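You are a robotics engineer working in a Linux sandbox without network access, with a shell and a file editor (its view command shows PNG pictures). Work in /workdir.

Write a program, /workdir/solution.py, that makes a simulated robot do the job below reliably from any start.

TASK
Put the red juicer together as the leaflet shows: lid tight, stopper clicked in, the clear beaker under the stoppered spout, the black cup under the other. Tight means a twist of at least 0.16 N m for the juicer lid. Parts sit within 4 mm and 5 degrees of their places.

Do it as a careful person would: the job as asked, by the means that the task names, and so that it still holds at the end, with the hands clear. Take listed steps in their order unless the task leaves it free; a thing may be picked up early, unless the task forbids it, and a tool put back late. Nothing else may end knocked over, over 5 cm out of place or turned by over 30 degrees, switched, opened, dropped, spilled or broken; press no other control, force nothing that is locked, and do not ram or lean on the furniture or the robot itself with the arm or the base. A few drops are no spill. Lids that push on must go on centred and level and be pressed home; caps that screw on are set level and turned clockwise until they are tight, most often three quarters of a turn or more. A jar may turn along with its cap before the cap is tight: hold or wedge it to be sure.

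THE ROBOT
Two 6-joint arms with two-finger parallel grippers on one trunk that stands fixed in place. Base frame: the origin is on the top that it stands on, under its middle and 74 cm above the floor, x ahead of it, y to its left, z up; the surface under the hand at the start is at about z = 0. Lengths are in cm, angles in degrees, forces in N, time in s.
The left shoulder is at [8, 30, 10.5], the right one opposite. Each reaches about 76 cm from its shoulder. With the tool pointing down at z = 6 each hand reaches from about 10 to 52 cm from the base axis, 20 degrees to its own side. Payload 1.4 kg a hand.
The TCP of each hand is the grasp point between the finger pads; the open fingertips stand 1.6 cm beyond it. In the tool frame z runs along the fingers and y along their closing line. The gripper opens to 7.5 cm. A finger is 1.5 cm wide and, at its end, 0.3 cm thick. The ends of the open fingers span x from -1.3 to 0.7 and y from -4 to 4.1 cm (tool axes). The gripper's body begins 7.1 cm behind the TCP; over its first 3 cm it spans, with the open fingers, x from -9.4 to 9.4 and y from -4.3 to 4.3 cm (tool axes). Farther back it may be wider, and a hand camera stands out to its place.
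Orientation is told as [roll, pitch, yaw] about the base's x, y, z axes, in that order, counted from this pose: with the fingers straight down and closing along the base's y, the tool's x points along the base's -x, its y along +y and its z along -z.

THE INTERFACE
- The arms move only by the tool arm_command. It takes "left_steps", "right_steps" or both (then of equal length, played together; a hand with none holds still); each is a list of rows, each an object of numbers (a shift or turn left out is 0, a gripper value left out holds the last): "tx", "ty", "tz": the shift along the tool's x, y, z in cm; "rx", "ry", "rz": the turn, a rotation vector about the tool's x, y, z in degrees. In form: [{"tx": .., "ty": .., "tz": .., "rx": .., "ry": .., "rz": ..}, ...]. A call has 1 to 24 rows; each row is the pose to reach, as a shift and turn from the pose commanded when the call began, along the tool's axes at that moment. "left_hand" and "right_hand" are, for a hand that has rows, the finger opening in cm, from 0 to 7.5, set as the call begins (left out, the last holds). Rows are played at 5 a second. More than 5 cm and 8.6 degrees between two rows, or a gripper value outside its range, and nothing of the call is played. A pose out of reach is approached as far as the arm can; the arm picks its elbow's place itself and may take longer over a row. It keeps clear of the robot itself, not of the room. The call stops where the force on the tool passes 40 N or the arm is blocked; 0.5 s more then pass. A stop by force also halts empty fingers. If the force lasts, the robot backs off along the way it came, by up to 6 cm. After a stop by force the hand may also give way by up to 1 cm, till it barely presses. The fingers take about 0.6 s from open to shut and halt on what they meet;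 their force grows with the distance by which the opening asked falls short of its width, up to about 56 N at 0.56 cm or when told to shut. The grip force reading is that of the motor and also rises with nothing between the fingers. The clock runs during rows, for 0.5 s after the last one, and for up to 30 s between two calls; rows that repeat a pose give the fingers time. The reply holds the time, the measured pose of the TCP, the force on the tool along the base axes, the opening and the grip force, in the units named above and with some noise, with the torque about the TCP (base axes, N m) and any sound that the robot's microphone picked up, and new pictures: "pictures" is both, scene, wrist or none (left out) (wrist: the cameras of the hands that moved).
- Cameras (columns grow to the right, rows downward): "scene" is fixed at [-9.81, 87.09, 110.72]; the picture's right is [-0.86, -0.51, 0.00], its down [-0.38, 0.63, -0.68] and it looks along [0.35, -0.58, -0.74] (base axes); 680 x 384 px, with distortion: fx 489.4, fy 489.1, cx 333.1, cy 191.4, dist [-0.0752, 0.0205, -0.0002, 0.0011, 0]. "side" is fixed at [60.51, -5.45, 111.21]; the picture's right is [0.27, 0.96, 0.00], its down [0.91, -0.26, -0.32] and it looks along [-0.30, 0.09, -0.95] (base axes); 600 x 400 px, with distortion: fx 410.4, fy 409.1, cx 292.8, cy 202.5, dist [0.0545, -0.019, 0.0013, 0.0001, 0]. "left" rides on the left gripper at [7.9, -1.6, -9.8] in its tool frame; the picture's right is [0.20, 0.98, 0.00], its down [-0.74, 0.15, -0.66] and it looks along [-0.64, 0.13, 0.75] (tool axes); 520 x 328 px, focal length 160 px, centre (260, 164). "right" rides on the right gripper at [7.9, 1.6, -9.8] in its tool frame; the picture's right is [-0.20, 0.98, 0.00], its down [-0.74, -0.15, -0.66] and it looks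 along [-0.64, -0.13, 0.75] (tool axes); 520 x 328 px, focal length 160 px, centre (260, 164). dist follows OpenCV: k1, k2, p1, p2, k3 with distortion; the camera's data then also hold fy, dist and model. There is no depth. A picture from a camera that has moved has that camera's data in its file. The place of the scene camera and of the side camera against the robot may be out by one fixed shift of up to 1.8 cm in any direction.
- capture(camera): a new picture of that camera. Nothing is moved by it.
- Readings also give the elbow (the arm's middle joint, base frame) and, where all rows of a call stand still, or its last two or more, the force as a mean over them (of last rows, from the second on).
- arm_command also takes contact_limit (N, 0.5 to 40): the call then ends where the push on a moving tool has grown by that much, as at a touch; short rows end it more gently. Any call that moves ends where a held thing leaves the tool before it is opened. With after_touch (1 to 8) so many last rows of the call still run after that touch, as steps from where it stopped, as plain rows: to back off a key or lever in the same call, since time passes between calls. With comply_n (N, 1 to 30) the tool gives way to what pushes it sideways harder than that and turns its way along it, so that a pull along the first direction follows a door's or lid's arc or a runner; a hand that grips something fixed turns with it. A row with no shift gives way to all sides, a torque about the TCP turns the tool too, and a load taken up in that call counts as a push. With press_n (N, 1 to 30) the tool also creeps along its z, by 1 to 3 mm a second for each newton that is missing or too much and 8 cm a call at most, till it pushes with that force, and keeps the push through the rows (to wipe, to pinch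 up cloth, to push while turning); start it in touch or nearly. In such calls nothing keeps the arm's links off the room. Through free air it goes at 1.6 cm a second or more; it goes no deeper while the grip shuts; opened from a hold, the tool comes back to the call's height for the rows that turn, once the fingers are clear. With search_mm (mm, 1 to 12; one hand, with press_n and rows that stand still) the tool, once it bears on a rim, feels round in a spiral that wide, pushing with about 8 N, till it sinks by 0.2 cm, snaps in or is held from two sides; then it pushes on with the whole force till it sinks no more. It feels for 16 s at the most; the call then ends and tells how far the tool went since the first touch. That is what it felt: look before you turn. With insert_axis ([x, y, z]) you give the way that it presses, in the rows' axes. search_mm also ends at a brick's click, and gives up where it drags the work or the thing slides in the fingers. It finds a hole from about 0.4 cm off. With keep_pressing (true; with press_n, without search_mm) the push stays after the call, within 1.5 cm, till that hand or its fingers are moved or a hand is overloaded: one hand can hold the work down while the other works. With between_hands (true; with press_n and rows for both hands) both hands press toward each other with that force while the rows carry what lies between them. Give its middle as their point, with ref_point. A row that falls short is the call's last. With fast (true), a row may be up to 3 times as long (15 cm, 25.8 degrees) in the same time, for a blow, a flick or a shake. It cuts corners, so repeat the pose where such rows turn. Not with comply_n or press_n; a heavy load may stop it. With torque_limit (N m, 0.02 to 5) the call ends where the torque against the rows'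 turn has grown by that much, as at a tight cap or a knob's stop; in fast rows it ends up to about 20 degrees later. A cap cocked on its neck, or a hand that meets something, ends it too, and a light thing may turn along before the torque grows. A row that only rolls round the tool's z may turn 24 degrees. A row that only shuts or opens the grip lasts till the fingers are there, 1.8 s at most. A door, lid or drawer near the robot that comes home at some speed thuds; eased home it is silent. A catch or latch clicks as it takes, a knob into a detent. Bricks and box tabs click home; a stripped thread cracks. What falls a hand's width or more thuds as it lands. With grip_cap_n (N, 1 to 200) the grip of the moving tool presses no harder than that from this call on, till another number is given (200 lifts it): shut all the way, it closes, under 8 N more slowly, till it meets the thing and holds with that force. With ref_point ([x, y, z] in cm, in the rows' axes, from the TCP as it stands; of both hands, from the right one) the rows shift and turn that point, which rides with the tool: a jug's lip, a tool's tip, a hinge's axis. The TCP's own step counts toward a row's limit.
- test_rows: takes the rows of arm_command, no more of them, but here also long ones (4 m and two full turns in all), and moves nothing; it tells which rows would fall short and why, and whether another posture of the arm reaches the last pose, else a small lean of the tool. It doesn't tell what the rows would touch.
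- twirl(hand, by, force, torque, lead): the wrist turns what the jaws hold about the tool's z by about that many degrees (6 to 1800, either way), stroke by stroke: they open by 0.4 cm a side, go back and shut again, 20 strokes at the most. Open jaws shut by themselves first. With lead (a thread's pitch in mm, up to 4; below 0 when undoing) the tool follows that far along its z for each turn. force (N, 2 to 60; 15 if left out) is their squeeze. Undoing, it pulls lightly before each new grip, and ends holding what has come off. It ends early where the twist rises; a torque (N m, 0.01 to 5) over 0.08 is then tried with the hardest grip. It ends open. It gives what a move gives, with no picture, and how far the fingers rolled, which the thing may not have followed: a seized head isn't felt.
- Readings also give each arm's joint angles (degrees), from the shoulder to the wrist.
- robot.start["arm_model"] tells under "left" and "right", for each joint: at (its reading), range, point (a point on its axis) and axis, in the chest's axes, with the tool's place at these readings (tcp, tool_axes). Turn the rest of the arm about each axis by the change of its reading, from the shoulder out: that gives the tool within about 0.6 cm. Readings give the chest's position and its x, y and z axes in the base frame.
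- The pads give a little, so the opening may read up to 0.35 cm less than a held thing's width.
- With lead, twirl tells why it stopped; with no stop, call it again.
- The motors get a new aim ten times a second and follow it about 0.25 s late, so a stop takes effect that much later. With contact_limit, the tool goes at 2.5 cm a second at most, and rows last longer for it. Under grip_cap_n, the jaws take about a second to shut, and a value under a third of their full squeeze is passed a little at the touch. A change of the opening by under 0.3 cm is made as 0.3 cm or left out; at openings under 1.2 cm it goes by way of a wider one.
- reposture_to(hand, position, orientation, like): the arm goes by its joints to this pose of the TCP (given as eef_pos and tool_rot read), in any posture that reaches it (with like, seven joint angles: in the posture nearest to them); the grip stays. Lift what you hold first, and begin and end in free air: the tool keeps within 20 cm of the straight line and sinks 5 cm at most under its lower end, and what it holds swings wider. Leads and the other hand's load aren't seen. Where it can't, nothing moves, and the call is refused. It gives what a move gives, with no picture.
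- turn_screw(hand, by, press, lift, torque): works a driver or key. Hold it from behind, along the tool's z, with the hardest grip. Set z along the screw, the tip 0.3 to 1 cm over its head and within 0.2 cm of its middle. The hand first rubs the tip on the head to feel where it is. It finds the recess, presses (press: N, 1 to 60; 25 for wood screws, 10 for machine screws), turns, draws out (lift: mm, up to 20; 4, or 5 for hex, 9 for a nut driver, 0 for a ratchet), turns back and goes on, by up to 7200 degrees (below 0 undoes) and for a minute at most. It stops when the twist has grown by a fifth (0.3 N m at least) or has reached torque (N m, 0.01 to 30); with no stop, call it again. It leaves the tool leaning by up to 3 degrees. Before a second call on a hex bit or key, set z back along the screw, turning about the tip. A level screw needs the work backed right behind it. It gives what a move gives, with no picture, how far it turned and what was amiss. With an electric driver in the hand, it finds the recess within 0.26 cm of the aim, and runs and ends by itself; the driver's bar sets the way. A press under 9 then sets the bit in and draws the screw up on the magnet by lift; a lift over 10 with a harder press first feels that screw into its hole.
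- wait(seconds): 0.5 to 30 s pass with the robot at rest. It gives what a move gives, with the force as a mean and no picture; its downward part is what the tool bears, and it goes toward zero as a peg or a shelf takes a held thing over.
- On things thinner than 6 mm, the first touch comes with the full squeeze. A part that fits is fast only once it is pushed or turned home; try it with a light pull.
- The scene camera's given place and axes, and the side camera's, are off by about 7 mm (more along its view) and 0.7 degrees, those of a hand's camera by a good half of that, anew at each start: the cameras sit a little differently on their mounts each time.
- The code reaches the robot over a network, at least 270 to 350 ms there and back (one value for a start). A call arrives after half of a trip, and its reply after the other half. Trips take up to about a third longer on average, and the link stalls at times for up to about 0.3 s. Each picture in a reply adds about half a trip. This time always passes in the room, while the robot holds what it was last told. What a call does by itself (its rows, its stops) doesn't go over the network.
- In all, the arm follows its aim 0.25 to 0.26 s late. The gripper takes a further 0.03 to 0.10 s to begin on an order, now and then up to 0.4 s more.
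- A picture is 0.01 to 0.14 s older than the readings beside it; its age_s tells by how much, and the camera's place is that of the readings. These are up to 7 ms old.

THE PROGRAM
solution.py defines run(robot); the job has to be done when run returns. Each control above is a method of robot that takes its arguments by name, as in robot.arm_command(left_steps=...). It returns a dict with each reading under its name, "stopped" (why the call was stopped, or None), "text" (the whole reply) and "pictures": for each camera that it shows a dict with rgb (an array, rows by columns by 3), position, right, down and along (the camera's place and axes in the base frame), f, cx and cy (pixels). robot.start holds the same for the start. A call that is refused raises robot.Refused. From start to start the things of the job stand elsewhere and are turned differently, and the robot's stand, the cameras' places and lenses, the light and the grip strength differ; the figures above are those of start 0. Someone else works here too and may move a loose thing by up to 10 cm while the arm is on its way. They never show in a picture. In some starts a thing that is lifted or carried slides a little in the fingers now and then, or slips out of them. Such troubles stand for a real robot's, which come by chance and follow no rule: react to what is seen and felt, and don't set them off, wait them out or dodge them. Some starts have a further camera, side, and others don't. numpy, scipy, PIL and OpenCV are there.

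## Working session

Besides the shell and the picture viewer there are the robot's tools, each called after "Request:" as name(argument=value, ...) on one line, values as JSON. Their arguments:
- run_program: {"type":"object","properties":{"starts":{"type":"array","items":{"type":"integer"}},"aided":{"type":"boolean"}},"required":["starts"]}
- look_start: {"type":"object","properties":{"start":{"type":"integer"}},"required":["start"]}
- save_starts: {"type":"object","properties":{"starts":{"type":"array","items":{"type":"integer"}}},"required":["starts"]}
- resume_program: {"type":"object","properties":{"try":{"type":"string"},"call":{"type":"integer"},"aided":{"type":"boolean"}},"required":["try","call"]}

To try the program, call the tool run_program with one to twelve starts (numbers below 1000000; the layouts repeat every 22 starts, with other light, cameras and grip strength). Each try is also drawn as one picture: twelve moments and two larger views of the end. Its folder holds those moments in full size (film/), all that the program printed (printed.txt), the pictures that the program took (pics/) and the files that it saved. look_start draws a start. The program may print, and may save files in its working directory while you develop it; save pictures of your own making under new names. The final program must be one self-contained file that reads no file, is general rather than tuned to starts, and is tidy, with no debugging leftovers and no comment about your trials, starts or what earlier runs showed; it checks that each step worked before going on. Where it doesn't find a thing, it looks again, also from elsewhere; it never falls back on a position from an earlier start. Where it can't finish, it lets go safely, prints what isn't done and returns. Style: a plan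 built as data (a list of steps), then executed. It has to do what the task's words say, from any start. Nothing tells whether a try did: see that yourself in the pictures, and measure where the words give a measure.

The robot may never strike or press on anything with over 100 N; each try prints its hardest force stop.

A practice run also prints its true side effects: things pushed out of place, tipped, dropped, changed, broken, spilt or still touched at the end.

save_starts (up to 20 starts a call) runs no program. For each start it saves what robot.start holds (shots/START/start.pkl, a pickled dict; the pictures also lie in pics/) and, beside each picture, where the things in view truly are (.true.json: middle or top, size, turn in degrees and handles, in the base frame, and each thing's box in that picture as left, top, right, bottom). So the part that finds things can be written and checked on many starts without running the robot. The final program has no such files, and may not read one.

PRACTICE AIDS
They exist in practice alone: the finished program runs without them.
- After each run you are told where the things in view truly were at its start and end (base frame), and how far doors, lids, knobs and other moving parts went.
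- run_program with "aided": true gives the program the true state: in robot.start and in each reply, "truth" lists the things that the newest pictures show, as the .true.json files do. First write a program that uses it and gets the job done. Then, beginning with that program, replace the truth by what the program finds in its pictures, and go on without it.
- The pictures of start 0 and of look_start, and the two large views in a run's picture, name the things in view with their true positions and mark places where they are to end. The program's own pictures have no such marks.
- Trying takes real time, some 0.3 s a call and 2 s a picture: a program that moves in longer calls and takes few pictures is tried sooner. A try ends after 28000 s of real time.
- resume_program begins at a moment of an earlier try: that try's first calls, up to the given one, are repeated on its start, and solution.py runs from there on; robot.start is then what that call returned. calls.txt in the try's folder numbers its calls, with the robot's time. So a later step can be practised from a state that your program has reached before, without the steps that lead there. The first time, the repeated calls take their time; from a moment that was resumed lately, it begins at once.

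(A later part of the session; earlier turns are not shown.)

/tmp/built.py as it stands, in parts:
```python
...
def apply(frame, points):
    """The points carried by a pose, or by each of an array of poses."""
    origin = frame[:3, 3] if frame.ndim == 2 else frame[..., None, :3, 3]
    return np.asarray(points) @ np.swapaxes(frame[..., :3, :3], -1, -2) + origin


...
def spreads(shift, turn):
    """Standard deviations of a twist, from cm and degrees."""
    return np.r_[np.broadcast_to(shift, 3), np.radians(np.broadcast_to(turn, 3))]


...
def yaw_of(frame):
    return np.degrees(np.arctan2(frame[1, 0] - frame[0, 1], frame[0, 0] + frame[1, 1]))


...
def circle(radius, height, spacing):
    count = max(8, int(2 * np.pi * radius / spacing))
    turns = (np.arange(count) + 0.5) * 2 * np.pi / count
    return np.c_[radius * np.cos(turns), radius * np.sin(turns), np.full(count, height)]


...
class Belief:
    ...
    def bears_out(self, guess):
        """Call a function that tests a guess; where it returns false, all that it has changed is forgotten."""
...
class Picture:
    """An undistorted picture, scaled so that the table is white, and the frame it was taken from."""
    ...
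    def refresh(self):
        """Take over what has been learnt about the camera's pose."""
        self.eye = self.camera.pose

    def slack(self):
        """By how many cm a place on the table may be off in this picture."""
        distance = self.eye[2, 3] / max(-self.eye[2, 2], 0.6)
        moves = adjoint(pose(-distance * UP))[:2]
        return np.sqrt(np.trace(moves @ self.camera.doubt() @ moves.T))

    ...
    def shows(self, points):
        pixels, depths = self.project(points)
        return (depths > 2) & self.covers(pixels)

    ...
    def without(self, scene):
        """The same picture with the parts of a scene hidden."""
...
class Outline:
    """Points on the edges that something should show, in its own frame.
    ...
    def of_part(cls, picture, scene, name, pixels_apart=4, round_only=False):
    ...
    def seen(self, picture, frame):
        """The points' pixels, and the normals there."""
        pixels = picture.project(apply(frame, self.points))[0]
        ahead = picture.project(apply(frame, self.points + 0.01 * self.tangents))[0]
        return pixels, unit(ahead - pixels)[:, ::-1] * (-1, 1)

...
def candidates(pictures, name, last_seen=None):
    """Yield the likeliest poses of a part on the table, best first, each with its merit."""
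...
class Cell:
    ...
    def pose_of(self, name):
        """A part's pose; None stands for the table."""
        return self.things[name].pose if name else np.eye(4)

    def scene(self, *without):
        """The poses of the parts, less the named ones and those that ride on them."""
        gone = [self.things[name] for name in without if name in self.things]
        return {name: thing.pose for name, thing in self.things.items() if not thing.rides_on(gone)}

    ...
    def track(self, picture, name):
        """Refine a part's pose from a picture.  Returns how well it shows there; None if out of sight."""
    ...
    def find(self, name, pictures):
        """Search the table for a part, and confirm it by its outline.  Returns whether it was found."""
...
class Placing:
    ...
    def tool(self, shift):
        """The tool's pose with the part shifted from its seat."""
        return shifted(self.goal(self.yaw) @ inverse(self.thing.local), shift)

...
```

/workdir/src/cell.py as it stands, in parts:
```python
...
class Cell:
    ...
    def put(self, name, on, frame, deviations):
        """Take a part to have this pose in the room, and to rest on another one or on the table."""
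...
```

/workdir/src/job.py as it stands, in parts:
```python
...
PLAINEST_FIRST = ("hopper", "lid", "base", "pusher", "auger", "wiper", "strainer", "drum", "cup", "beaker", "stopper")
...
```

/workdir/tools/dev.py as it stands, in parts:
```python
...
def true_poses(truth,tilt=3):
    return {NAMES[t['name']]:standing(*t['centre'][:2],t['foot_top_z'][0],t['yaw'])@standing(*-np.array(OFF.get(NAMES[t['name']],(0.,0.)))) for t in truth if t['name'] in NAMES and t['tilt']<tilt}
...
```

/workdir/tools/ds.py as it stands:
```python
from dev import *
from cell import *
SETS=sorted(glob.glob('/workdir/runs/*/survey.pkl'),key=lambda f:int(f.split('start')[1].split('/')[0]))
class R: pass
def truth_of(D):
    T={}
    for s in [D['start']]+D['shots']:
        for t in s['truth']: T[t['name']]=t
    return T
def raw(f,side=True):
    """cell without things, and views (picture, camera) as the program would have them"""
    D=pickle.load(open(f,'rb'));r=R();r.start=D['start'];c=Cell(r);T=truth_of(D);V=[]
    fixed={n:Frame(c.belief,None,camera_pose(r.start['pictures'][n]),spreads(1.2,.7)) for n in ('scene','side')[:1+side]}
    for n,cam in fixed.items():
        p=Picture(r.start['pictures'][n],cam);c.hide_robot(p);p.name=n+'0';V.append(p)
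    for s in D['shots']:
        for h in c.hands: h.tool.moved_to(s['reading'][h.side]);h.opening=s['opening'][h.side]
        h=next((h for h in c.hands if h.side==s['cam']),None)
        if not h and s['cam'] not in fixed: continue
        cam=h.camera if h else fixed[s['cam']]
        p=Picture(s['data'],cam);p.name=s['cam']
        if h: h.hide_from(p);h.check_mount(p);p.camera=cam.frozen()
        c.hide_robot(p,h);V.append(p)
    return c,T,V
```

```bash
cd /workdir && cat src/vision.py src/finding.py
```

```text
import cv2
from functools import cached_property
from belief import *
# --- cut ---

# ----------------------------------------------------------------------------------------
# Pictures, and fitting the parts' outlines to the edges in them.
# ----------------------------------------------------------------------------------------

EDGE_BIAS = 0.22                    # pixels by which an edge shows up on its dark side
DIRECTIONS = 16
MODEL_ERROR = np.diag(spreads(0.03, 0.15) ** 2)


def camera_pose(data):
    left, _, right = np.linalg.svd(np.transpose([data["right"], data["down"], data["along"]]))
    return pose(data["position"], left @ right)


class Picture:
    """An undistorted picture, scaled so that the table is white, and the frame it was taken from."""

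    def __init__(self, data, camera):
        self.camera, self.eye = camera, camera.pose
        self.focal, self.centre = data["f"], np.array([data["cx"], data["cy"]]) - 0.5
        image = data["rgb"].astype(np.float32)
        if "dist" in data:
            lens, ideal = (np.array([[self.focal, 0, self.centre[0]], [0, fy, self.centre[1]], [0, 0, 1]])
                           for fy in (data["fy"], self.focal))
            maps = cv2.initUndistortRectifyMap(lens, np.array(data["dist"]), None, ideal, image.shape[1::-1], cv2.CV_32F)
            image = cv2.remap(image, *maps, cv2.INTER_CUBIC, borderMode=cv2.BORDER_REPLICATE)
        grey = image[np.ptp(image, axis=2) < 0.3 * image.max(2)]
        white = np.median(grey[grey.sum(1) >= np.percentile(grey.sum(1), 60)], axis=0)
        self.image = cv2.GaussianBlur(image / white, (0, 0), 0.7)
        self.size = np.array(image.shape[1::-1])
        self.hidden = np.pad(np.zeros(self.size[::-1] - 6, np.uint8), 3, constant_values=1)

    def refresh(self):
        """Take over what has been learnt about the camera's pose."""
        self.eye = self.camera.pose

    def slack(self):
        """By how many cm a place on the table may be off in this picture."""
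        distance = self.eye[2, 3] / max(-self.eye[2, 2], 0.6)
        moves = adjoint(pose(-distance * UP))[:2]
        return np.sqrt(np.trace(moves @ self.camera.doubt() @ moves.T))

    def project(self, points, frames=np.eye(4)):
        """Pixels and depths of points in the room, or in one or more frames."""
        local = apply(inverse(self.eye) @ frames, points)
        return local[..., :2] / np.maximum(local[..., 2:], 0.5) * self.focal + self.centre, local[..., 2]

    def rays(self, pixels):
        return unit(np.c_[(pixels - self.centre) / self.focal, np.ones(len(pixels))]) @ self.eye[:3, :3].T

    def indices(self, pixels):
        """The rows and columns of the nearest pixels."""
        columns, rows = (np.clip(pixels[..., k] + 0.5, 0, self.size[k] - 1).astype(int) for k in (0, 1))
        return rows, columns

    def covers(self, pixels):
        return self.hidden[self.indices(pixels)] == 0

    def shows(self, points):
        pixels, depths = self.project(points)
        return (depths > 2) & self.covers(pixels)

    def hide_hull(self, corners, border=9):
        outline = cv2.convexHull(self.project(corners)[0].round().astype(np.int32))
        cv2.fillConvexPoly(self.hidden, outline, 1)
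        cv2.polylines(self.hidden, [outline], True, 1, border)

    def hide_spheres(self, spheres):
        corners = unit(np.array([(x, y, z) for x in (-1, 0, 1) for y in (-1, 0, 1) for z in (-1, 0, 1)]))
        for sphere in spheres[self.project(spheres[:, :3])[1] > spheres[:, 3] + 2]:
            self.hide_hull(sphere[:3] + sphere[3] * corners)

    def without(self, scene):
        """The same picture with the parts of a scene hidden."""
        self.refresh()
        rest = copy.copy(self)
        rest.hidden, rest.edge_distances = self.hidden.copy(), self.edge_distances
        for name, frame in scene.items():
            if self.project(PARTS[name].skin, frame)[1].min() > 2:
                for solid in PARTS[name].solids:
                    rest.hide_hull(apply(frame, solid.corners), 3)
        return rest

    def gradient(self):
        """How fast the blue rises to the right and downward; every paint is darker in it than the table."""
        return [cv2.Sobel(self.image[..., 2], cv2.CV_32F, *order) / 8 for order in ((1, 0), (0, 1))]

    @cached_property
    def edge_distances(self):
        """Quarter pixels to the nearest strong and faint edge, for each direction of brightening."""
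        across, down = self.gradient()
        slope, angle = np.hypot(across, down), np.arctan2(down, across)
        kinds = slope > 0.035, (slope > 0.013) & (cv2.dilate(slope, np.ones((3, 3))) < 0.08)
        ways = [np.cos(angle - np.float32(2 * np.pi * k / DIRECTIONS)) > 0.9 for k in range(DIRECTIONS)]
        return np.array([[cv2.convertScaleAbs(cv2.distanceTransform(np.uint8(~(kind & way)), cv2.DIST_L2, 3).clip(0, 63), alpha=4)
                          for way in ways] for kind in kinds])

    def off_edge(self, pixels, normals, faint):
        """How many pixels each expected edge lies from the nearest one of its kind and direction."""
        ways = np.round(np.arctan2(normals[..., 1], normals[..., 0]) * (DIRECTIONS / (2 * np.pi))).astype(int)
        return self.edge_distances[(np.int_(faint), ways, *self.indices(pixels))] * np.float32(0.25)

    def nearest_edges(self, pixels, normals, contrasts, reach):
        """How far along its normal each expected edge lies, and how clearly it shows (0 to 1)."""
        steps = np.arange(-reach - 1, reach + 1.01, 0.5)
        spots = (pixels[:, None] + steps[:, None] * normals[:, None]).astype(np.float32)
        colours = cv2.remap(self.image, spots[..., 0], spots[..., 1], cv2.INTER_CUBIC, borderMode=cv2.BORDER_REPLICATE)
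        levels = np.einsum("nsc,nc->ns", colours, contrasts / (contrasts ** 2).sum(1, keepdims=True))
        rise = (levels[:, 2:] - levels[:, :-2]) / 0.15
        before, at, after, steps = rise[:, :-2], rise[:, 1:-1], rise[:, 2:], steps[2:-2]
        merit = np.where((at > before) & (at >= after), np.clip(at, 0, 1) * np.exp(-1.4 * (steps / reach) ** 2), 0)
        best = np.arange(len(pixels)), merit.argmax(1)
        between = 0.25 * (before - after)[best] / np.minimum((before - 2 * at + after)[best], -1e-9)
        found = merit[best] > 0.05
        return np.where(found, steps[best[1]] + between + EDGE_BIAS, 0), found * np.clip(at[best], 0, 1) ** 2


def shade(scene, eye, rays):
    """The colours that the parts of a scene (poses by name) give along rays, before white."""
    reaches, paints = [np.full((len(rays), 1), 1e6)], [(1, 1, 1, 1)]
    for name, frame in scene.items():
        part, start, local = PARTS[name], apply(inverse(frame), eye), rays @ frame[:3, :3]
        near = np.linalg.norm(np.cross(local, part.middle - start), axis=1) < part.span + 0.1
        for solid in part.solids if near.any() else ():
            hits = np.sort(solid.hits(start, local[near]), axis=1)[:, :1 if solid.paint.opacity == 1 else 4]
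            reaches.append(np.full((len(rays), hits.shape[1]), np.inf))
            reaches[-1][near] = hits
            paints += [(*solid.paint.colour, solid.paint.opacity)] * hits.shape[1]
    layers = np.array(paints)[np.argsort(np.hstack(reaches), axis=1)[:, :12]]
    light = np.cumprod(np.c_[np.ones(len(rays)), 1 - layers[:, :-1, 3]], axis=1)
    return ((light * layers[..., 3])[..., None] * layers[..., :3]).sum(1)


class Outline:
    """Points on the edges that something should show, in its own frame.

    The tangents run so that the brighter side is on their right in the picture.
    """

    def __init__(self, points, tangents, contrasts):
        self.points, self.tangents, self.contrasts = points, tangents, contrasts
        self.weights = np.minimum(np.linalg.norm(contrasts, axis=1) / 0.4, 1)

    @classmethod
    def of_part(cls, picture, scene, name, pixels_apart=4, round_only=False):
        frame, eye = scene[name], picture.eye[:3, 3]
        start = apply(inverse(frame), eye)
        pixel = np.linalg.norm(start - PARTS[name].middle) / picture.focal
        solids = [solid for solid in PARTS[name].solids if solid.rough < 1.3 * pixel and (solid.round or not round_only)]
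        points, tangents = map(np.vstack, zip(*(solid.outline(start, min(pixels_apart * pixel, 0.6)) for solid in solids)))
        shown = picture.shows(apply(frame, points))
        points, tangents = points[shown], tangents[shown]
        pixels, normals = cls(points, tangents, tangents).seen(picture, frame)
        left, right = np.split(shade(scene, eye, picture.rays(np.vstack([pixels - 0.03 * normals,
                                                                         pixels + 0.03 * normals]))), 2)
        signs = np.where((right - left).sum(1, keepdims=True) < 0, -1, 1)
        clear = np.linalg.norm(right - left, axis=1) > 0.05
        return cls(points[clear], (signs * tangents)[clear], (signs * (right - left))[clear])

    def seen(self, picture, frame):
        """The points' pixels, and the normals there."""
        pixels = picture.project(apply(frame, self.points))[0]
        ahead = picture.project(apply(frame, self.points + 0.01 * self.tangents))[0]
        return pixels, unit(ahead - pixels)[:, ::-1] * (-1, 1)

    def motion(self, picture, frame):
        """How each pixel moves with a twist of the frame: an array of 2 x 6 matrices."""
        relative = inverse(picture.eye) @ frame
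        local = apply(relative, self.points)
        slopes = relative[:2, :3] - (local[:, :2] / local[:, 2:])[..., None] * relative[2, :3]
        slopes *= picture.focal / local[:, 2, None, None]
        return np.concatenate([slopes, np.cross(self.points[:, None], slopes)], axis=2)

    def wander(self, picture, frame, prior):
        """By how many pixels the outline may be off."""
        motion = self.motion(picture, frame)
        return np.sqrt(np.einsum("nij,jk,nik->n", motion, prior, motion).mean())

    def search(self, picture, frame, prior):
        """The twist, within the prior, that lays the strong edges best onto those in the picture."""
        pixels, normals = self.seen(picture, frame)
        faint = self.contrasts[:, 2].max() < 0.3
        chosen = np.flatnonzero(faint | (self.contrasts[:, 2] > 0.3))
        if len(chosen) < 12:
            return np.zeros(6)
        chosen, root = chosen[::len(chosen) // 250 + 1], np.linalg.cholesky(prior)
        motion = (self.motion(picture, frame)[chosen] @ root).reshape(-1, 6).T
        random = np.random.default_rng(0)
        trials = random.normal(size=(2500, 6)) * random.uniform(0.3, 1.5, (2500, 1))
        for softness in (6, 5, 4, 3, 3, 2, 2, 1.5):
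            spots = pixels[chosen] + (trials @ motion).reshape(len(trials), -1, 2)
            merit = np.exp(-picture.off_edge(spots, normals[chosen], faint) / softness).mean(1)
            best = trials[np.argsort(0.003 * (trials ** 2).sum(1) - merit)[:30]]
            a, b, c = best[random.integers(0, 30, (3, 600))]
            trials = np.vstack([best, a + (b - c) / 2 + random.normal(size=a.shape) * 0.015 * softness])
        return root @ best[0]

    def fit(self, picture, frame, prior, twist, reaches=(4, 3, 2, 2)):
        """Refine a twist.  Returns it, its covariance, and the share of the edges that were found."""
        firmness = np.linalg.inv(prior)
        for reach in reaches:
            moved = twisted(frame, twist)
            pixels, normals = self.seen(picture, moved)
            offsets, clarity = picture.nearest_edges(pixels, normals, self.contrasts, reach)
            slopes, step = np.einsum("ni,nij->nj", normals, self.motion(picture, moved)), np.zeros(6)
            for _ in range(5):
                misses = offsets - slopes @ step
                weights = 0.5 * self.weights * clarity / (1 + (4 * misses / reach) ** 2)
                information = slopes.T @ (slopes * weights[:, None]) + firmness
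                step = np.linalg.solve(information, slopes.T @ (weights * offsets) - firmness @ twist)
            twist = twist + step
        agreement = np.average(np.sqrt(clarity) * (np.abs(misses) < 0.9), weights=self.weights)
        return twist, np.linalg.inv(information), agreement
from scipy import ndimage
from vision import *
# --- cut ---

# ----------------------------------------------------------------------------------------
# Searching the whole table for a part.
# ----------------------------------------------------------------------------------------

PITCH = 0.6
GRID = np.stack(np.meshgrid(np.arange(0, 66, PITCH), np.arange(-88, 88, PITCH), 0, indexing="ij"), axis=-1)[:, :, 0]
WITHIN_REACH = np.hypot(GRID[..., 0] - 8, np.abs(GRID[..., 1]) - 30) < 63


def resemblance(colours, paints):
    """How well colours match paints, from 0 to 1."""
    expected, shading, tinge = (np.float32([getattr(paint, field) for paint in paints])
                                for field in ("colour", "shading", "tinge"))
    seen, known = (np.maximum(values @ np.float32([1, 1, 1]) / 3, 0.08)[..., None] for values in (colours, expected))
    hues = (colours - seen) / seen - (expected - known) / known
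    return np.exp(-0.5 * ((np.log(seen / known)[..., 0] / shading) ** 2 + np.square(hues).sum(-1) / (2 * tinge ** 2)))


@dataclass
class Template:
    """How a part's round pieces look from its +x side, in an order that lets the first few points stand for all."""
    edges: np.ndarray
    tangents: np.ndarray
    faint: np.ndarray
    patches: np.ndarray
    paints: list

    def match(self, picture, frames, scales, count):
        """For each pose: how much it looks like the part, and which share of the part can be seen."""
        edges, patches = self.edges[:count], self.patches[:count // 2]
        pixels = picture.project(np.vstack([edges, edges + 0.05 * self.tangents[:count], patches]), frames)[0]
        pixels, ahead, spots = np.split(pixels, [len(edges), 2 * len(edges)], axis=1)
        misses = picture.off_edge(pixels, (ahead - pixels)[..., ::-1] * np.float32([-1, 1]), self.faint[:count])
        hues = resemblance(picture.image[picture.indices(spots)], self.paints[:count // 2])
        shown, bare = picture.covers(pixels), picture.covers(spots)
        outline = (np.exp(-misses / (0.8 + 0.3 * scales[:, None])) * shown).sum(1) / (shown.sum(1) + count / 24)
        return outline * np.sqrt((hues * bare).sum(1) / (bare.sum(1) + count / 48)), shown.mean(1)


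def scattered(points, count):
    """Indices of points, each as far as can be from those before it."""
    chosen, room = [0], np.inf
    while len(chosen) < min(count, len(points)):
        room = np.minimum(room, np.linalg.norm(points - points[chosen[-1]], axis=1))
        chosen.append(room.argmax())
    return np.array(chosen)


@cache
def template(name, elevation):
    axes = euler("y", -elevation) @ np.array([(0, 0, -1), (1, 0, 0), (0, -1, 0)])
    blank = dict(rgb=np.full((200, 200, 3), 200), f=350, cx=100, cy=100)
    camera = Frame(Belief(), None, pose(PARTS[name].middle - 55 * axes[:, 2], axes), np.zeros(6))
    picture, scene = Picture(blank, camera), {name: np.eye(4)}
    outline = Outline.of_part(picture, scene, name, 1.5, round_only=True)
    rims = picture.project(outline.points)[0]
    faint = outline.contrasts[:, 2] < 0.2
    edges = np.flatnonzero(~faint | (faint.mean() > 0.9))
    edges = edges[scattered(rims[edges], 48)]
    patches, paints = zip(*((point, solid.paint) for solid in PARTS[name].solids if solid.round
                            for point in thinned(solid.surface(0.3), 0.4)))
    pixels = picture.project(patches)[0]
    colours = shade(scene, picture.eye[:3, 3], picture.rays(pixels))
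    own = np.array([np.abs(colour - paint.colour).max() < 0.05 if paint.opacity == 1 else colour.min() > 0.62
                    for colour, paint in zip(colours, paints)])
    depth = cKDTree(rims).query(pixels)[0] * own
    inside = np.flatnonzero(depth > min(4, np.percentile(depth[own], 70)))
    inside = inside[scattered(pixels[inside], 24)]
    return Template(outline.points[edges], outline.tangents[edges], faint[edges],
                    np.array(patches)[inside], [paints[index] for index in inside])


def evidence(picture, name):
    """For each place on the grid, how much it looks like the part, and how well it can be seen."""
    likeness, weights = np.zeros((2, *WITHIN_REACH.shape))
    toward = picture.eye[:3, 3] - GRID - PARTS[name].middle
    scales = picture.focal / np.linalg.norm(toward, axis=-1)
    elevations = 10 * np.round(np.degrees(np.arcsin(unit(toward)[..., 2])) / 10)
    pixels, depths = picture.project(GRID + PARTS[name].middle)
    open_places = WITHIN_REACH & (depths > 8) & (pixels > 0).all(-1) & (pixels < picture.size).all(-1) & (elevations > 10)
    for count in (10, 48):
        for elevation in np.unique(elevations[open_places]):
            group = open_places & (elevations == elevation)
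            frames = standing(*GRID[group].T, np.degrees(np.arctan2(toward[group, 1], toward[group, 0])))
            likeness[group], weights[group] = template(name, elevation).match(picture, frames, scales[group], count)
        open_places &= likeness > max(0.08, np.percentile(likeness, 96))
        likeness[~open_places] = 0
    return likeness, weights ** 2 * np.minimum(scales / 4, 1.3)


def yaw_merits(picture, name, place, yaws):
    """For each yaw, how well the pieces that stick out of a part's round body show where they should."""
    solids = PARTS[name].solids
    points, paints = zip(*((point, solid.paint) for solid in solids if not solid.round
                           for point in thinned(solid.surface(0.5), 1.2)))
    pixels = picture.project(points, standing(*place, yaws))[0]
    rays = picture.rays(pixels.reshape(-1, 2))
    clear = np.all([np.isinf(solid.hits(picture.eye[:3, 3] - place, rays)).all(1)
                    for solid in solids if solid.round and solid.paint.opacity == 1], axis=0)
    matches = resemblance(picture.image[picture.indices(pixels)], paints) - 0.3
    return (matches * (picture.covers(pixels) & clear.reshape(matches.shape))).mean(1)


def candidates(pictures, name, last_seen=None):
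    """Yield the likeliest poses of a part on the table, best first, each with its merit."""
    likeness, weights = np.swapaxes([evidence(picture, name) for picture in pictures], 0, 1)
    votes, reaches = likeness * weights, [int(1.8 * picture.slack() / PITCH + 0.5) for picture in pictures]
    pooled = [sum(ndimage.maximum_filter(layer, 2 * reach + 1) for layer, reach in zip(layers, reaches))
              for layers in (votes, weights)]
    merits, yaws = pooled[0] / (pooled[1] + 0.5), np.arange(0, PARTS[name].period or 1, 5)
    if last_seen is not None:
        yaws = yaws + yaw_of(last_seen)
        merits *= np.interp(np.linalg.norm(GRID - last_seen[:3, 3] * (1, 1, 0), axis=-1), (12, 35), (1, 0.5))
    while merits.max() > 0:
        peak = GRID.reshape(-1, 3)[merits.argmax()]
        steps = np.abs(GRID - peak).max(-1) / PITCH
        nearby = np.array([np.where(steps < reach + 0.5, layer, 0).ravel() for layer, reach in zip(votes, reaches)])
        places, shares = GRID.reshape(-1, 3)[nearby.argmax(1)], nearby.max(1)
        turns = sum(share * yaw_merits(picture, name, place, yaws)
                    for picture, place, share in zip(pictures, places, shares) if share > 0 and len(yaws) > 1)
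        yield standing(*places[np.argmax(shares / (np.array(reaches) + 2))], yaws[np.argmax(turns)]), merits.max()
        merits[steps * PITCH < 4] = 0


def clutter_points(pictures, scene):
    """Points of whatever else stands on the table: pictures show them as filled, and none as empty."""
    points = np.stack(np.meshgrid(np.arange(4, 74, 1.5), np.arange(-90, 90, 1.5), np.arange(1, 28, 2.0)), axis=-1)
    filled, empty = np.zeros((2, *points.shape[:-1]))
    for picture in (picture.without(scene) for picture in pictures):
        slope = np.hypot(*picture.gradient())
        plain = cv2.medianBlur(np.uint8((slope < 0.025) & (resemblance(picture.image, [TABLE]) > 0.1)), 3)
        (pixels, depths), seen = picture.project(points), picture.shows(points)
        room = cv2.distanceTransform(plain, cv2.DIST_L2, 3)[picture.indices(pixels)] * depths / picture.focal
        empty += seen & (room > 0.2 + picture.slack())
        filled += seen & (room < 0.3)
    heights = (points[..., 2] * ((np.cumsum(empty, axis=-1) == 0) & (filled > 1))).max(-1)
    footprints = cKDTree(np.vstack([apply(frame, PARTS[name].skin)[:, :2] for name, frame in scene.items()]))
    apart = footprints.query(points[..., 0, :2])[0]
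    solid = (apart > 2) & (heights > 0) & (filled[..., :2].sum(-1) > 2)
    cores = solid & (apart > 4) & (ndimage.convolve(np.int_(solid), np.ones((3, 3), int)) > 2)
    solid &= ndimage.binary_dilation(cores, np.ones((3, 3)))
    heights = (apart > 2) * ndimage.grey_closing(solid * heights, 7)
    return points[points[..., 2] <= heights[..., None]]
```

```bash
cd /workdir && cat > tools/dt.py <<'E'
"""detection test on survey datasets: dt.py [k n] -> datasets k::n"""
from ds import *
from job import PLAINEST_FIRST
k,n=map(int,sys.argv[1:3]) if len(sys.argv)>2 else (0,1)
for f in SETS[k::n]:
  for side in (True,False):
    c,T,V=raw(f,side);P=true_poses(T.values(),99);t=time.process_time()
    miss=[m for m in PLAINEST_FIRST if not c.find(m,V)]
    off=(c.pose_of('base')-P['base'])[:2,3]
    e={m:np.linalg.norm((c.pose_of(m)-P[m])[:2,3]-off) for m in c.things if m in P}
    ag=[c.track(p,'beaker') for p in V] if 'beaker' in c.things else []
    print(f.split('/')[-2],side,miss,'worst %s %.1f'%max(e.items(),key=lambda x:x[1]),'beaker %.1f'%e.get('beaker',-1),' '.join('%.0f'%(100*a) for a in ag if a is not None),'t%.0f'%(time.process_time()-t),flush=True)
E
(tools/py tools/dt.py 0 2 > /tmp/a.txt 2>&1 &  tools/py tools/dt.py 1 2 > /tmp/b.txt 2>&1; wait); cat /tmp/a.txt /tmp/b.txt
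```

```text
019_start1 True [] worst beaker 0.3 beaker 0.3 77 61 75 62 60 51 56 t21
019_start1 False [] worst wiper 0.3 beaker 0.3 79 79 61 58 65 t11
019_start3 True [] worst strainer 0.1 beaker 0.1 96 63 71 70 67 t16
019_start3 False [] worst stopper 0.1 beaker 0.1 98 66 69 t12
019_start7 True [] worst wiper 0.4 beaker 0.2 91 74 90 68 71 80 64 t16
019_start7 False [] worst wiper 0.4 beaker 0.1 91 90 75 83 67 t13
019_start12 True [] worst stopper 0.3 beaker 0.2 88 75 91 54 57 52 90 t17
019_start12 False [] worst stopper 0.3 beaker 0.2 87 94 53 53 53 94 t12
019_start15 True [] worst cup 0.1 beaker 0.1 82 70 70 55 72 57 68 t16
019_start15 False [] worst hopper 0.2 beaker 0.1 83 57 75 58 64 t13
019_start18 True [] worst beaker 0.2 beaker 0.2 74 61 72 69 33 28 t15
019_start18 False [] worst beaker 0.4 beaker 0.4 73 71 59 50 48 71 t13
019_start2 True [] worst cup 0.2 beaker 0.1 92 74 87 74 62 44 53 84 t20
Traceback (most recent call last):
  File "/workdir/tools/dt.py", line 9, in <module>
    off=(c.pose_of('base')-P['base'])[:2,3]
         ~~~~~~~~~^^^^^^^^
  File "/workdir/src/cell.py", line 32, in pose_of
    return self.things[name].pose if name else np.eye(4)
           ~~~~~~~~~~~^^^^^^
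KeyError: 'base'
```

```bash
cd /workdir && cat > /tmp/t.py <<'E'
from ds import *
from job import PLAINEST_FIRST
f=[s for s in SETS if 'start2/' in s][0]
c,T,V=raw(f,False);P=true_poses(T.values(),99)
print(P['base'][:2,3],yaw_of(P['base']))
for m in PLAINEST_FIRST[:2]: print(m,c.find(m,V))
rests=[p.without(c.scene()) for p in V]
pics=sorted(V,key=Picture.slack)
for fr,merit in islice(candidates(rests,'base'),3):
    print(fr[:2,3],yaw_of(fr),merit)
    def g():
        c.put('base',None,fr,spreads(pics[0].slack()+.8,6))
        print([(p.name,None if (a:=c.track(p,'base')) is None else round(a,2)) for p in pics],c.pose_of('base')[:2,3],yaw_of(c.pose_of('base')))
    c.belief.bears_out(g);c.things.pop('base')
E
tools/py /tmp/t.py
```

```text
[51.95  9.09] 9.999999999999998
hopper True
lid True
[49.8  8. ] 19.999999999999996 0.41391672629450965
[('right', np.float64(0.27)), ('right', np.float64(0.72)), ('scene0', np.float64(0.21)), ('scene', np.float64(0.25)), ('right', None), ('left', np.float64(0.19)), ('right', None), ('left', np.float64(0.13)), ('left', None), ('left', np.float64(0.41))] [50.89  8.67] 6.51746995318164
[50.4 11.6] 9.999999999999998 0.2908525788027139
[('right', np.float64(0.25)), ('right', np.float64(0.74)), ('scene0', np.float64(0.23)), ('scene', np.float64(0.26)), ('right', None), ('left', np.float64(0.15)), ('right', None), ('left', np.float64(0.12)), ('left', None), ('left', np.float64(0.41))] [51.13  9.23] 6.297726688162309
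[48.   6.8] 5.0 0.2262384587224674
[('right', np.float64(0.27)), ('right', np.float64(0.7)), ('scene0', np.float64(0.23)), ('scene', np.float64(0.27)), ('right', None), ('left', np.float64(0.17)), ('right', None), ('left', np.float64(0.1)), ('left', None), ('left', np.float64(0.38))] [50.48  8.48] 5.070989713308666
```

```bash
cd /workdir && cat >> /tmp/t.py <<'E'
c.put('base',None,fr,spreads(pics[0].slack()+.8,6));[c.track(p,'base') for p in pics]
ims=[]
for p in [q for q in pics if q.shows(apply(c.pose_of('base'),PARTS['base'].middle)[None]).any() or q.name=='scene']:
    p.refresh();im=np.uint8(np.clip(p.image*.8,0,1)**.7*255);im=cv2.resize(im,None,fx=3,fy=3,interpolation=cv2.INTER_CUBIC)
    o=Outline.of_part(p,c.scene(),'base',5);px=(o.seen(p,c.pose_of('base'))[0]+.5)*3-.5
    for q in px: cv2.circle(im,np.int32(q),1,(0,255,255),-1)
    m=np.int32(px.mean(0));im=cv2.copyMakeBorder(im,200,200,200,200,0)[m[1]:m[1]+400,m[0]:m[0]+400];ims.append(im)
ims+= [ims[0]*0]*(-len(ims)%3)
cv2.imwrite('view/a.png',np.vstack([np.hstack(ims[k:k+3]) for k in range(0,len(ims),3)])[...,::-1])
E
tools/py /tmp/t.py >/dev/null
```

```text
(no output)
```

View /workdir/view/a.png

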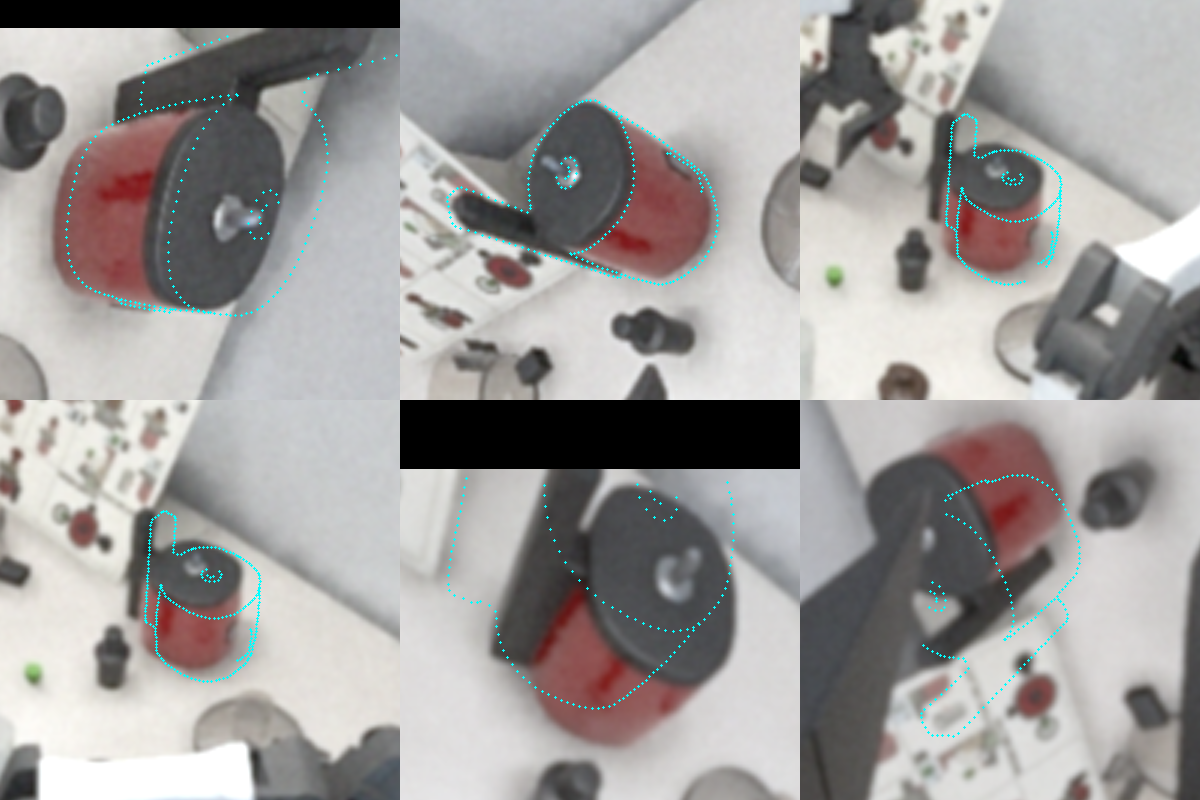

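```bash
cd /workdir && cat > /tmp/t.py <<'E'
from ds import *
from job import PLAINEST_FIRST
f=[s for s in SETS if 'start2/' in s][0]
for side in (False,True):
  c,T,V=raw(f,side);P=true_poses(T.values(),99)
  for i,p in enumerate(V): p.name+='_%d'%i
  old=Cell.track
  def tr(c,p,n):
    a=old(c,p,n)
    if a is not None: print('   ',n,p.name,'%.2f'%a,'slack%.1f'%p.slack(),(c.pose_of(n)-P[n])[:2,3].round(1),c.hands[0].tool.errors[:6].round(3)*57,c.hands[1].tool.errors[:6].round(3)*57)
    return a
  Cell.track=tr
  for m in PLAINEST_FIRST[:3]: print(m,P[m][:2,3],c.find(m,V))
  Cell.track=old
E
tools/py /tmp/t.py | cut -c1-170
```

```text
    hopper left_2 0.23 slack3.1 [29.2 26.9] [0. 0. 0. 0. 0. 0.] [0. 0. 0. 0. 0. 0.]
    hopper left_4 0.59 slack2.0 [18.7 19.9] [-0.11  0.17  0.29  6.56 -0.51  0.34] [0. 0. 0. 0. 0. 0.]
    hopper right_8 0.47 slack3.4 [18.7 19.9] [-0.11  0.17  0.29  6.56 -0.51  0.34] [0. 0. 0. 0. 0. 0.]
    hopper left_3 0.03 slack2.1 [18.7 19.9] [-0.11  0.17  0.29  6.56 -0.51  0.34] [0. 0. 0. 0. 0. 0.]
    hopper right_7 0.67 slack1.7 [17.  15.1] [ 0.11  0.29  0.29  2.91 -2.91 -1.03] [-0.11  0.63  0.46  2.34  1.94 -0.74]
    hopper scene0_0 1.00 slack1.4 [17.2 14.3] [ 0.11  0.34  0.29  2.22 -3.14 -1.37] [-0.06  0.57  0.46  2.74  1.37 -0.68]
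    hopper scene_1 0.58 slack1.4 [17.2 14.3] [ 0.11  0.34  0.29  2.22 -3.14 -1.37] [-0.06  0.57  0.46  2.74  1.37 -0.68]
hopper [ 20.6 -20.1] True
    lid left_4 0.19 slack1.4 [-5.9 55.3] [ 0.11  0.34  0.29  2.22 -3.14 -1.37] [-0.06  0.57  0.46  2.74  1.37 -0.68]
    lid scene0_0 0.71 slack1.2 [-5.9 55.7] [ 0.11  0.34  0.34  2.28 -3.08 -1.37] [-0.06  0.57  0.46  2.68  1.37 -0.68]
    lid scene_1 0.55 slack1.1 [-5.6 56.2] [ 0.11  0.34  0.34  2.39 -2.91 -1.31] [-0.06  0.63  0.46  2.39  1.43 -0.74]
    lid right_8 0.32 slack1.4 [-5.6 56.2] [ 0.11  0.34  0.34  2.39 -2.91 -1.31] [-0.06  0.63  0.46  2.39  1.43 -0.74]
    lid left_5 0.10 slack1.6 [-5.6 56.2] [ 0.11  0.34  0.34  2.39 -2.91 -1.31] [-0.06  0.63  0.46  2.39  1.43 -0.74]
    lid left_2 0.23 slack2.0 [-5.6 56.2] [ 0.11  0.34  0.34  2.39 -2.91 -1.31] [-0.06  0.63  0.46  2.39  1.43 -0.74]
    lid left_4 0.30 slack1.4 [-2.3 48.1] [ 0.11  0.34  0.29  2.22 -3.14 -1.37] [-0.06  0.57  0.46  2.74  1.37 -0.68]
    lid scene0_0 0.70 slack1.2 [-5.3 53.9] [ 0.17  0.4   0.34  1.14 -3.48 -1.88] [ 0.    0.51  0.46  3.31  0.46 -0.68]
    lid scene_1 0.54 slack1.1 [-5.  54.5] [ 0.17  0.4   0.34  1.31 -3.36 -1.82] [ 0.    0.57  0.46  3.08  0.51 -0.68]
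    lid right_8 0.35 slack1.4 [-5.  54.5] [ 0.17  0.4   0.34  1.31 -3.36 -1.82] [ 0.    0.57  0.46  3.08  0.51 -0.68]
    lid left_5 0.21 slack1.6 [-5.  54.5] [ 0.17  0.4   0.34  1.31 -3.36 -1.82] [ 0.    0.57  0.46  3.08  0.51 -0.68]
    lid left_2 0.27 slack2.0 [-5.  54.5] [ 0.17  0.4   0.34  1.31 -3.36 -1.82] [ 0.    0.57  0.46  3.08  0.51 -0.68]
    lid left_4 0.41 slack1.4 [-0.5  0.7] [ 0.11  0.34  0.29  2.22 -3.14 -1.37] [-0.06  0.57  0.46  2.74  1.37 -0.68]
    lid scene_1 0.64 slack1.3 [-2.1  3.4] [ 0.17  0.34  0.34  1.77 -3.31 -1.6 ] [-0.06  0.57  0.46  2.96  0.97 -0.68]
    lid right_7 0.35 slack1.4 [-2.1  3.4] [ 0.17  0.34  0.34  1.77 -3.31 -1.6 ] [-0.06  0.57  0.46  2.96  0.97 -0.68]
    lid right_8 0.59 slack1.2 [-1.   1.6] [ 0.17  0.4   0.34  1.14 -3.14 -1.94] [-0.23  0.91  0.51  0.23 -2.85 -1.71]
    lid left_3 0.42 slack1.4 [-1.   1.6] [ 0.17  0.4   0.34  1.14 -3.14 -1.94] [-0.23  0.91  0.51  0.23 -2.85 -1.71]
    lid right_6 0.66 slack1.2 [-1.3  0.9] [ 0.17  0.4   0.34  0.85 -3.59 -2.  ] [-0.17  0.85  0.46  2.74 -1.65 -2.28]
lid [43.7 -8.9] True
    base right_7 0.27 slack1.0 [-2.1 -1.1] [ 0.17  0.4   0.34  0.85 -3.59 -2.  ] [-0.17  0.85  0.46  2.74 -1.65 -2.28]
    base right_8 0.72 slack0.9 [-1.1 -0.4] [ 0.17  0.4   0.34  0.68 -3.71 -2.05] [-0.23  0.4   0.29  2.79 -2.22 -3.48]
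    base scene0_0 0.21 slack1.0 [-1.1 -0.4] [ 0.17  0.4   0.34  0.68 -3.71 -2.05] [-0.23  0.4   0.29  2.79 -2.22 -3.48]
    base scene_1 0.25 slack1.0 [-1.1 -0.4] [ 0.17  0.4   0.34  0.68 -3.71 -2.05] [-0.23  0.4   0.29  2.79 -2.22 -3.48]
    base left_4 0.19 slack1.1 [-1.1 -0.4] [ 0.17  0.4   0.34  0.68 -3.71 -2.05] [-0.23  0.4   0.29  2.79 -2.22 -3.48]
    base left_3 0.13 slack1.3 [-1.1 -0.4] [ 0.17  0.4   0.34  0.68 -3.71 -2.05] [-0.23  0.4   0.29  2.79 -2.22 -3.48]
    base left_2 0.41 slack1.9 [-1.1 -0.4] [ 0.17  0.4   0.34  0.68 -3.71 -2.05] [-0.23  0.4   0.29  2.79 -2.22 -3.48]
    base right_7 0.25 slack1.0 [-1.5  2.5] [ 0.17  0.4   0.34  0.85 -3.59 -2.  ] [-0.17  0.85  0.46  2.74 -1.65 -2.28]
    base right_8 0.74 slack0.9 [-0.8  0.1] [ 0.17  0.4   0.34  0.97 -3.53 -1.94] [-0.29  0.4   0.29  2.79 -2.22 -3.48]
    base scene0_0 0.23 slack1.0 [-0.8  0.1] [ 0.17  0.4   0.34  0.97 -3.53 -1.94] [-0.29  0.4   0.29  2.79 -2.22 -3.48]
    base scene_1 0.26 slack1.0 [-0.8  0.1] [ 0.17  0.4   0.34  0.97 -3.53 -1.94] [-0.29  0.4   0.29  2.79 -2.22 -3.48]
    base left_4 0.15 slack1.1 [-0.8  0.1] [ 0.17  0.4   0.34  0.97 -3.53 -1.94] [-0.29  0.4   0.29  2.79 -2.22 -3.48]
    base left_3 0.12 slack1.3 [-0.8  0.1] [ 0.17  0.4   0.34  0.97 -3.53 -1.94] [-0.29  0.4   0.29  2.79 -2.22 -3.48]
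    base left_2 0.41 slack1.9 [-0.8  0.1] [ 0.17  0.4   0.34  0.97 -3.53 -1.94] [-0.29  0.4   0.29  2.79 -2.22 -3.48]
    base right_7 0.27 slack1.0 [-3.9 -2.3] [ 0.17  0.4   0.34  0.85 -3.59 -2.  ] [-0.17  0.85  0.46  2.74 -1.65 -2.28]
    base right_8 0.70 slack0.9 [-1.5 -0.6] [ 0.23  0.4   0.34  0.57 -3.88 -2.11] [-0.17  0.46  0.29  2.79 -2.28 -3.48]
    base scene0_0 0.23 slack1.0 [-1.5 -0.6] [ 0.23  0.4   0.34  0.57 -3.88 -2.11] [-0.17  0.46  0.29  2.79 -2.28 -3.48]
    base scene_1 0.27 slack1.0 [-1.5 -0.6] [ 0.23  0.4   0.34  0.57 -3.88 -2.11] [-0.17  0.46  0.29  2.79 -2.28 -3.48]
    base left_4 0.17 slack1.1 [-1.5 -0.6] [ 0.23  0.4   0.34  0.57 -3.88 -2.11] [-0.17  0.46  0.29  2.79 -2.28 -3.48]
    base left_3 0.10 slack1.3 [-1.5 -0.6] [ 0.23  0.4   0.34  0.57 -3.88 -2.11] [-0.17  0.46  0.29  2.79 -2.28 -3.48]
    base left_2 0.38 slack1.9 [-1.5 -0.6] [ 0.23  0.4   0.34  0.57 -3.88 -2.11] [-0.17  0.46  0.29  2.79 -2.28 -3.48]
base [51.95  9.09] False
    hopper side0_1 0.84 slack2.2 [ 1.2 -1.3] [0. 0. 0. 0. 0. 0.] [0. 0. 0. 0. 0. 0.]
    hopper side_3 0.87 slack2.1 [ 1.2 -1.3] [0. 0. 0. 0. 0. 0.] [0. 0. 0. 0. 0. 0.]
    hopper right_8 0.83 slack1.6 [ 0.2 -0.4] [0. 0. 0. 0. 0. 0.] [ 0.    0.06  0.    1.71 -0.06 -1.6 ]
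    hopper left_6 0.79 slack1.3 [ 0.2 -0.4] [-0.    0.    0.    0.17  0.   -0.06] [ 0.    0.06  0.    1.71 -0.06 -1.6 ]
    hopper right_10 0.92 slack1.3 [-0.2 -0.4] [ 0.    0.    0.    0.23 -0.11 -0.11] [ 0.06  0.06 -0.    2.28 -0.4  -0.8 ]
    hopper right_9 0.90 slack1.2 [-0.2 -0.3] [ 0.    0.    0.    0.23 -0.11 -0.11] [ 0.06  0.11  0.    2.28 -0.34 -0.8 ]
    hopper right_11 0.78 slack1.2 [-0.1 -0.3] [ 0.    0.    0.    0.29 -0.11 -0.11] [ 0.06  0.11  0.    2.22 -0.51 -1.14]
    hopper scene0_0 1.00 slack1.3 [-0.2 -0.4] [ 0.    0.    0.    0.23 -0.11 -0.11] [ 0.06  0.11  0.    2.22 -0.51 -1.14]
    hopper scene_2 0.85 slack1.3 [-0.1 -0.3] [ 0.    0.    0.    0.29 -0.11 -0.11] [ 0.06  0.11  0.    2.22 -0.51 -1.14]
hopper [ 20.6 -20.1] True
    lid right_9 0.88 slack1.0 [ 0.1 -0.3] [ 0.    0.    0.    0.23 -0.11 -0.11] [ 0.06  0.23  0.06  2.22 -0.46 -1.08]
    lid right_10 0.84 slack1.0 [ 0.1 -0.4] [ 0.    0.    0.    0.29 -0.11 -0.11] [ 0.06  0.11  0.06  2.22 -0.4  -1.08]
    lid left_6 0.72 slack0.9 [-0.  -0.5] [-0.17  0.11  0.11  2.34 -0.57  3.31] [ 0.17  0.11  0.06  2.28 -0.57 -1.25]
    lid side0_1 0.80 slack0.9 [-0.1 -0.4] [-0.17  0.11  0.11  2.39 -0.57  3.42] [ 0.11  0.11  0.06  2.28 -0.51 -1.2 ]
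    lid side_3 0.81 slack0.9 [-0.1 -0.4] [-0.17  0.11  0.11  2.39 -0.57  3.42] [ 0.11  0.11  0.06  2.28 -0.51 -1.2 ]
    lid right_8 0.85 slack1.0 [ 0.  -0.4] [-0.17  0.11  0.11  2.39 -0.57  3.42] [ 0.11  0.11  0.06  2.22 -0.57 -1.25]
    lid scene_2 0.81 slack0.9 [ 0.  -0.4] [-0.17  0.11  0.11  2.39 -0.57  3.53] [ 0.06  0.11  0.06  2.22 -0.51 -1.2 ]
    lid left_5 0.72 slack0.9 [ 0.1 -0.5] [-0.23  0.23  0.11  1.94 -0.11  3.25] [ 0.06  0.11  0.06  2.22 -0.51 -1.2 ]
lid [43.7 -8.9] True
    base right_9 0.92 slack0.7 [ 0.1 -0.4] [-0.23  0.23  0.11  1.94 -0.11  3.25] [ 0.11  0.17  0.06  2.22 -0.51 -1.14]
    base left_6 0.91 slack0.7 [-0.3 -0.3] [-0.11  0.46  0.06  2.56 -0.06  1.43] [-0.06  0.23  0.06  2.22 -0.51 -1.14]
    base right_10 0.92 slack0.7 [-0.3 -0.4] [-0.06  0.46  0.    2.62 -0.06  1.31] [-0.06  0.23  0.    2.22 -0.51 -1.14]
    base side0_1 0.97 slack0.7 [-0.2 -0.4] [-0.06  0.46  0.    2.62 -0.11  1.25] [-0.06  0.23  0.    2.22 -0.51 -1.14]
    base side_3 0.97 slack0.7 [-0.3 -0.4] [-0.06  0.46  0.    2.62 -0.11  1.25] [-0.06  0.23  0.    2.22 -0.51 -1.14]
    base left_5 0.83 slack0.7 [ 0.  -0.4] [-0.    0.46  0.    2.17  0.06  0.68] [-0.11  0.23  0.    2.22 -0.51 -1.14]
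    base scene0_0 0.92 slack0.7 [ 0.1 -0.3] [-0.06  0.46  0.    2.17  0.06  0.74] [-0.11  0.23  0.    2.22 -0.51 -1.08]
    base scene_2 0.94 slack0.6 [ 0.1 -0.3] [-0.06  0.46  0.    2.17  0.06  0.74] [-0.11  0.23  0.    2.22 -0.51 -1.08]
    base left_4 0.66 slack0.8 [ 0.1 -0.4] [-0.11  0.34 -0.    2.34  0.17  0.51] [-0.11  0.23  0.    2.22 -0.51 -1.14]
base [51.95  9.09] True
```

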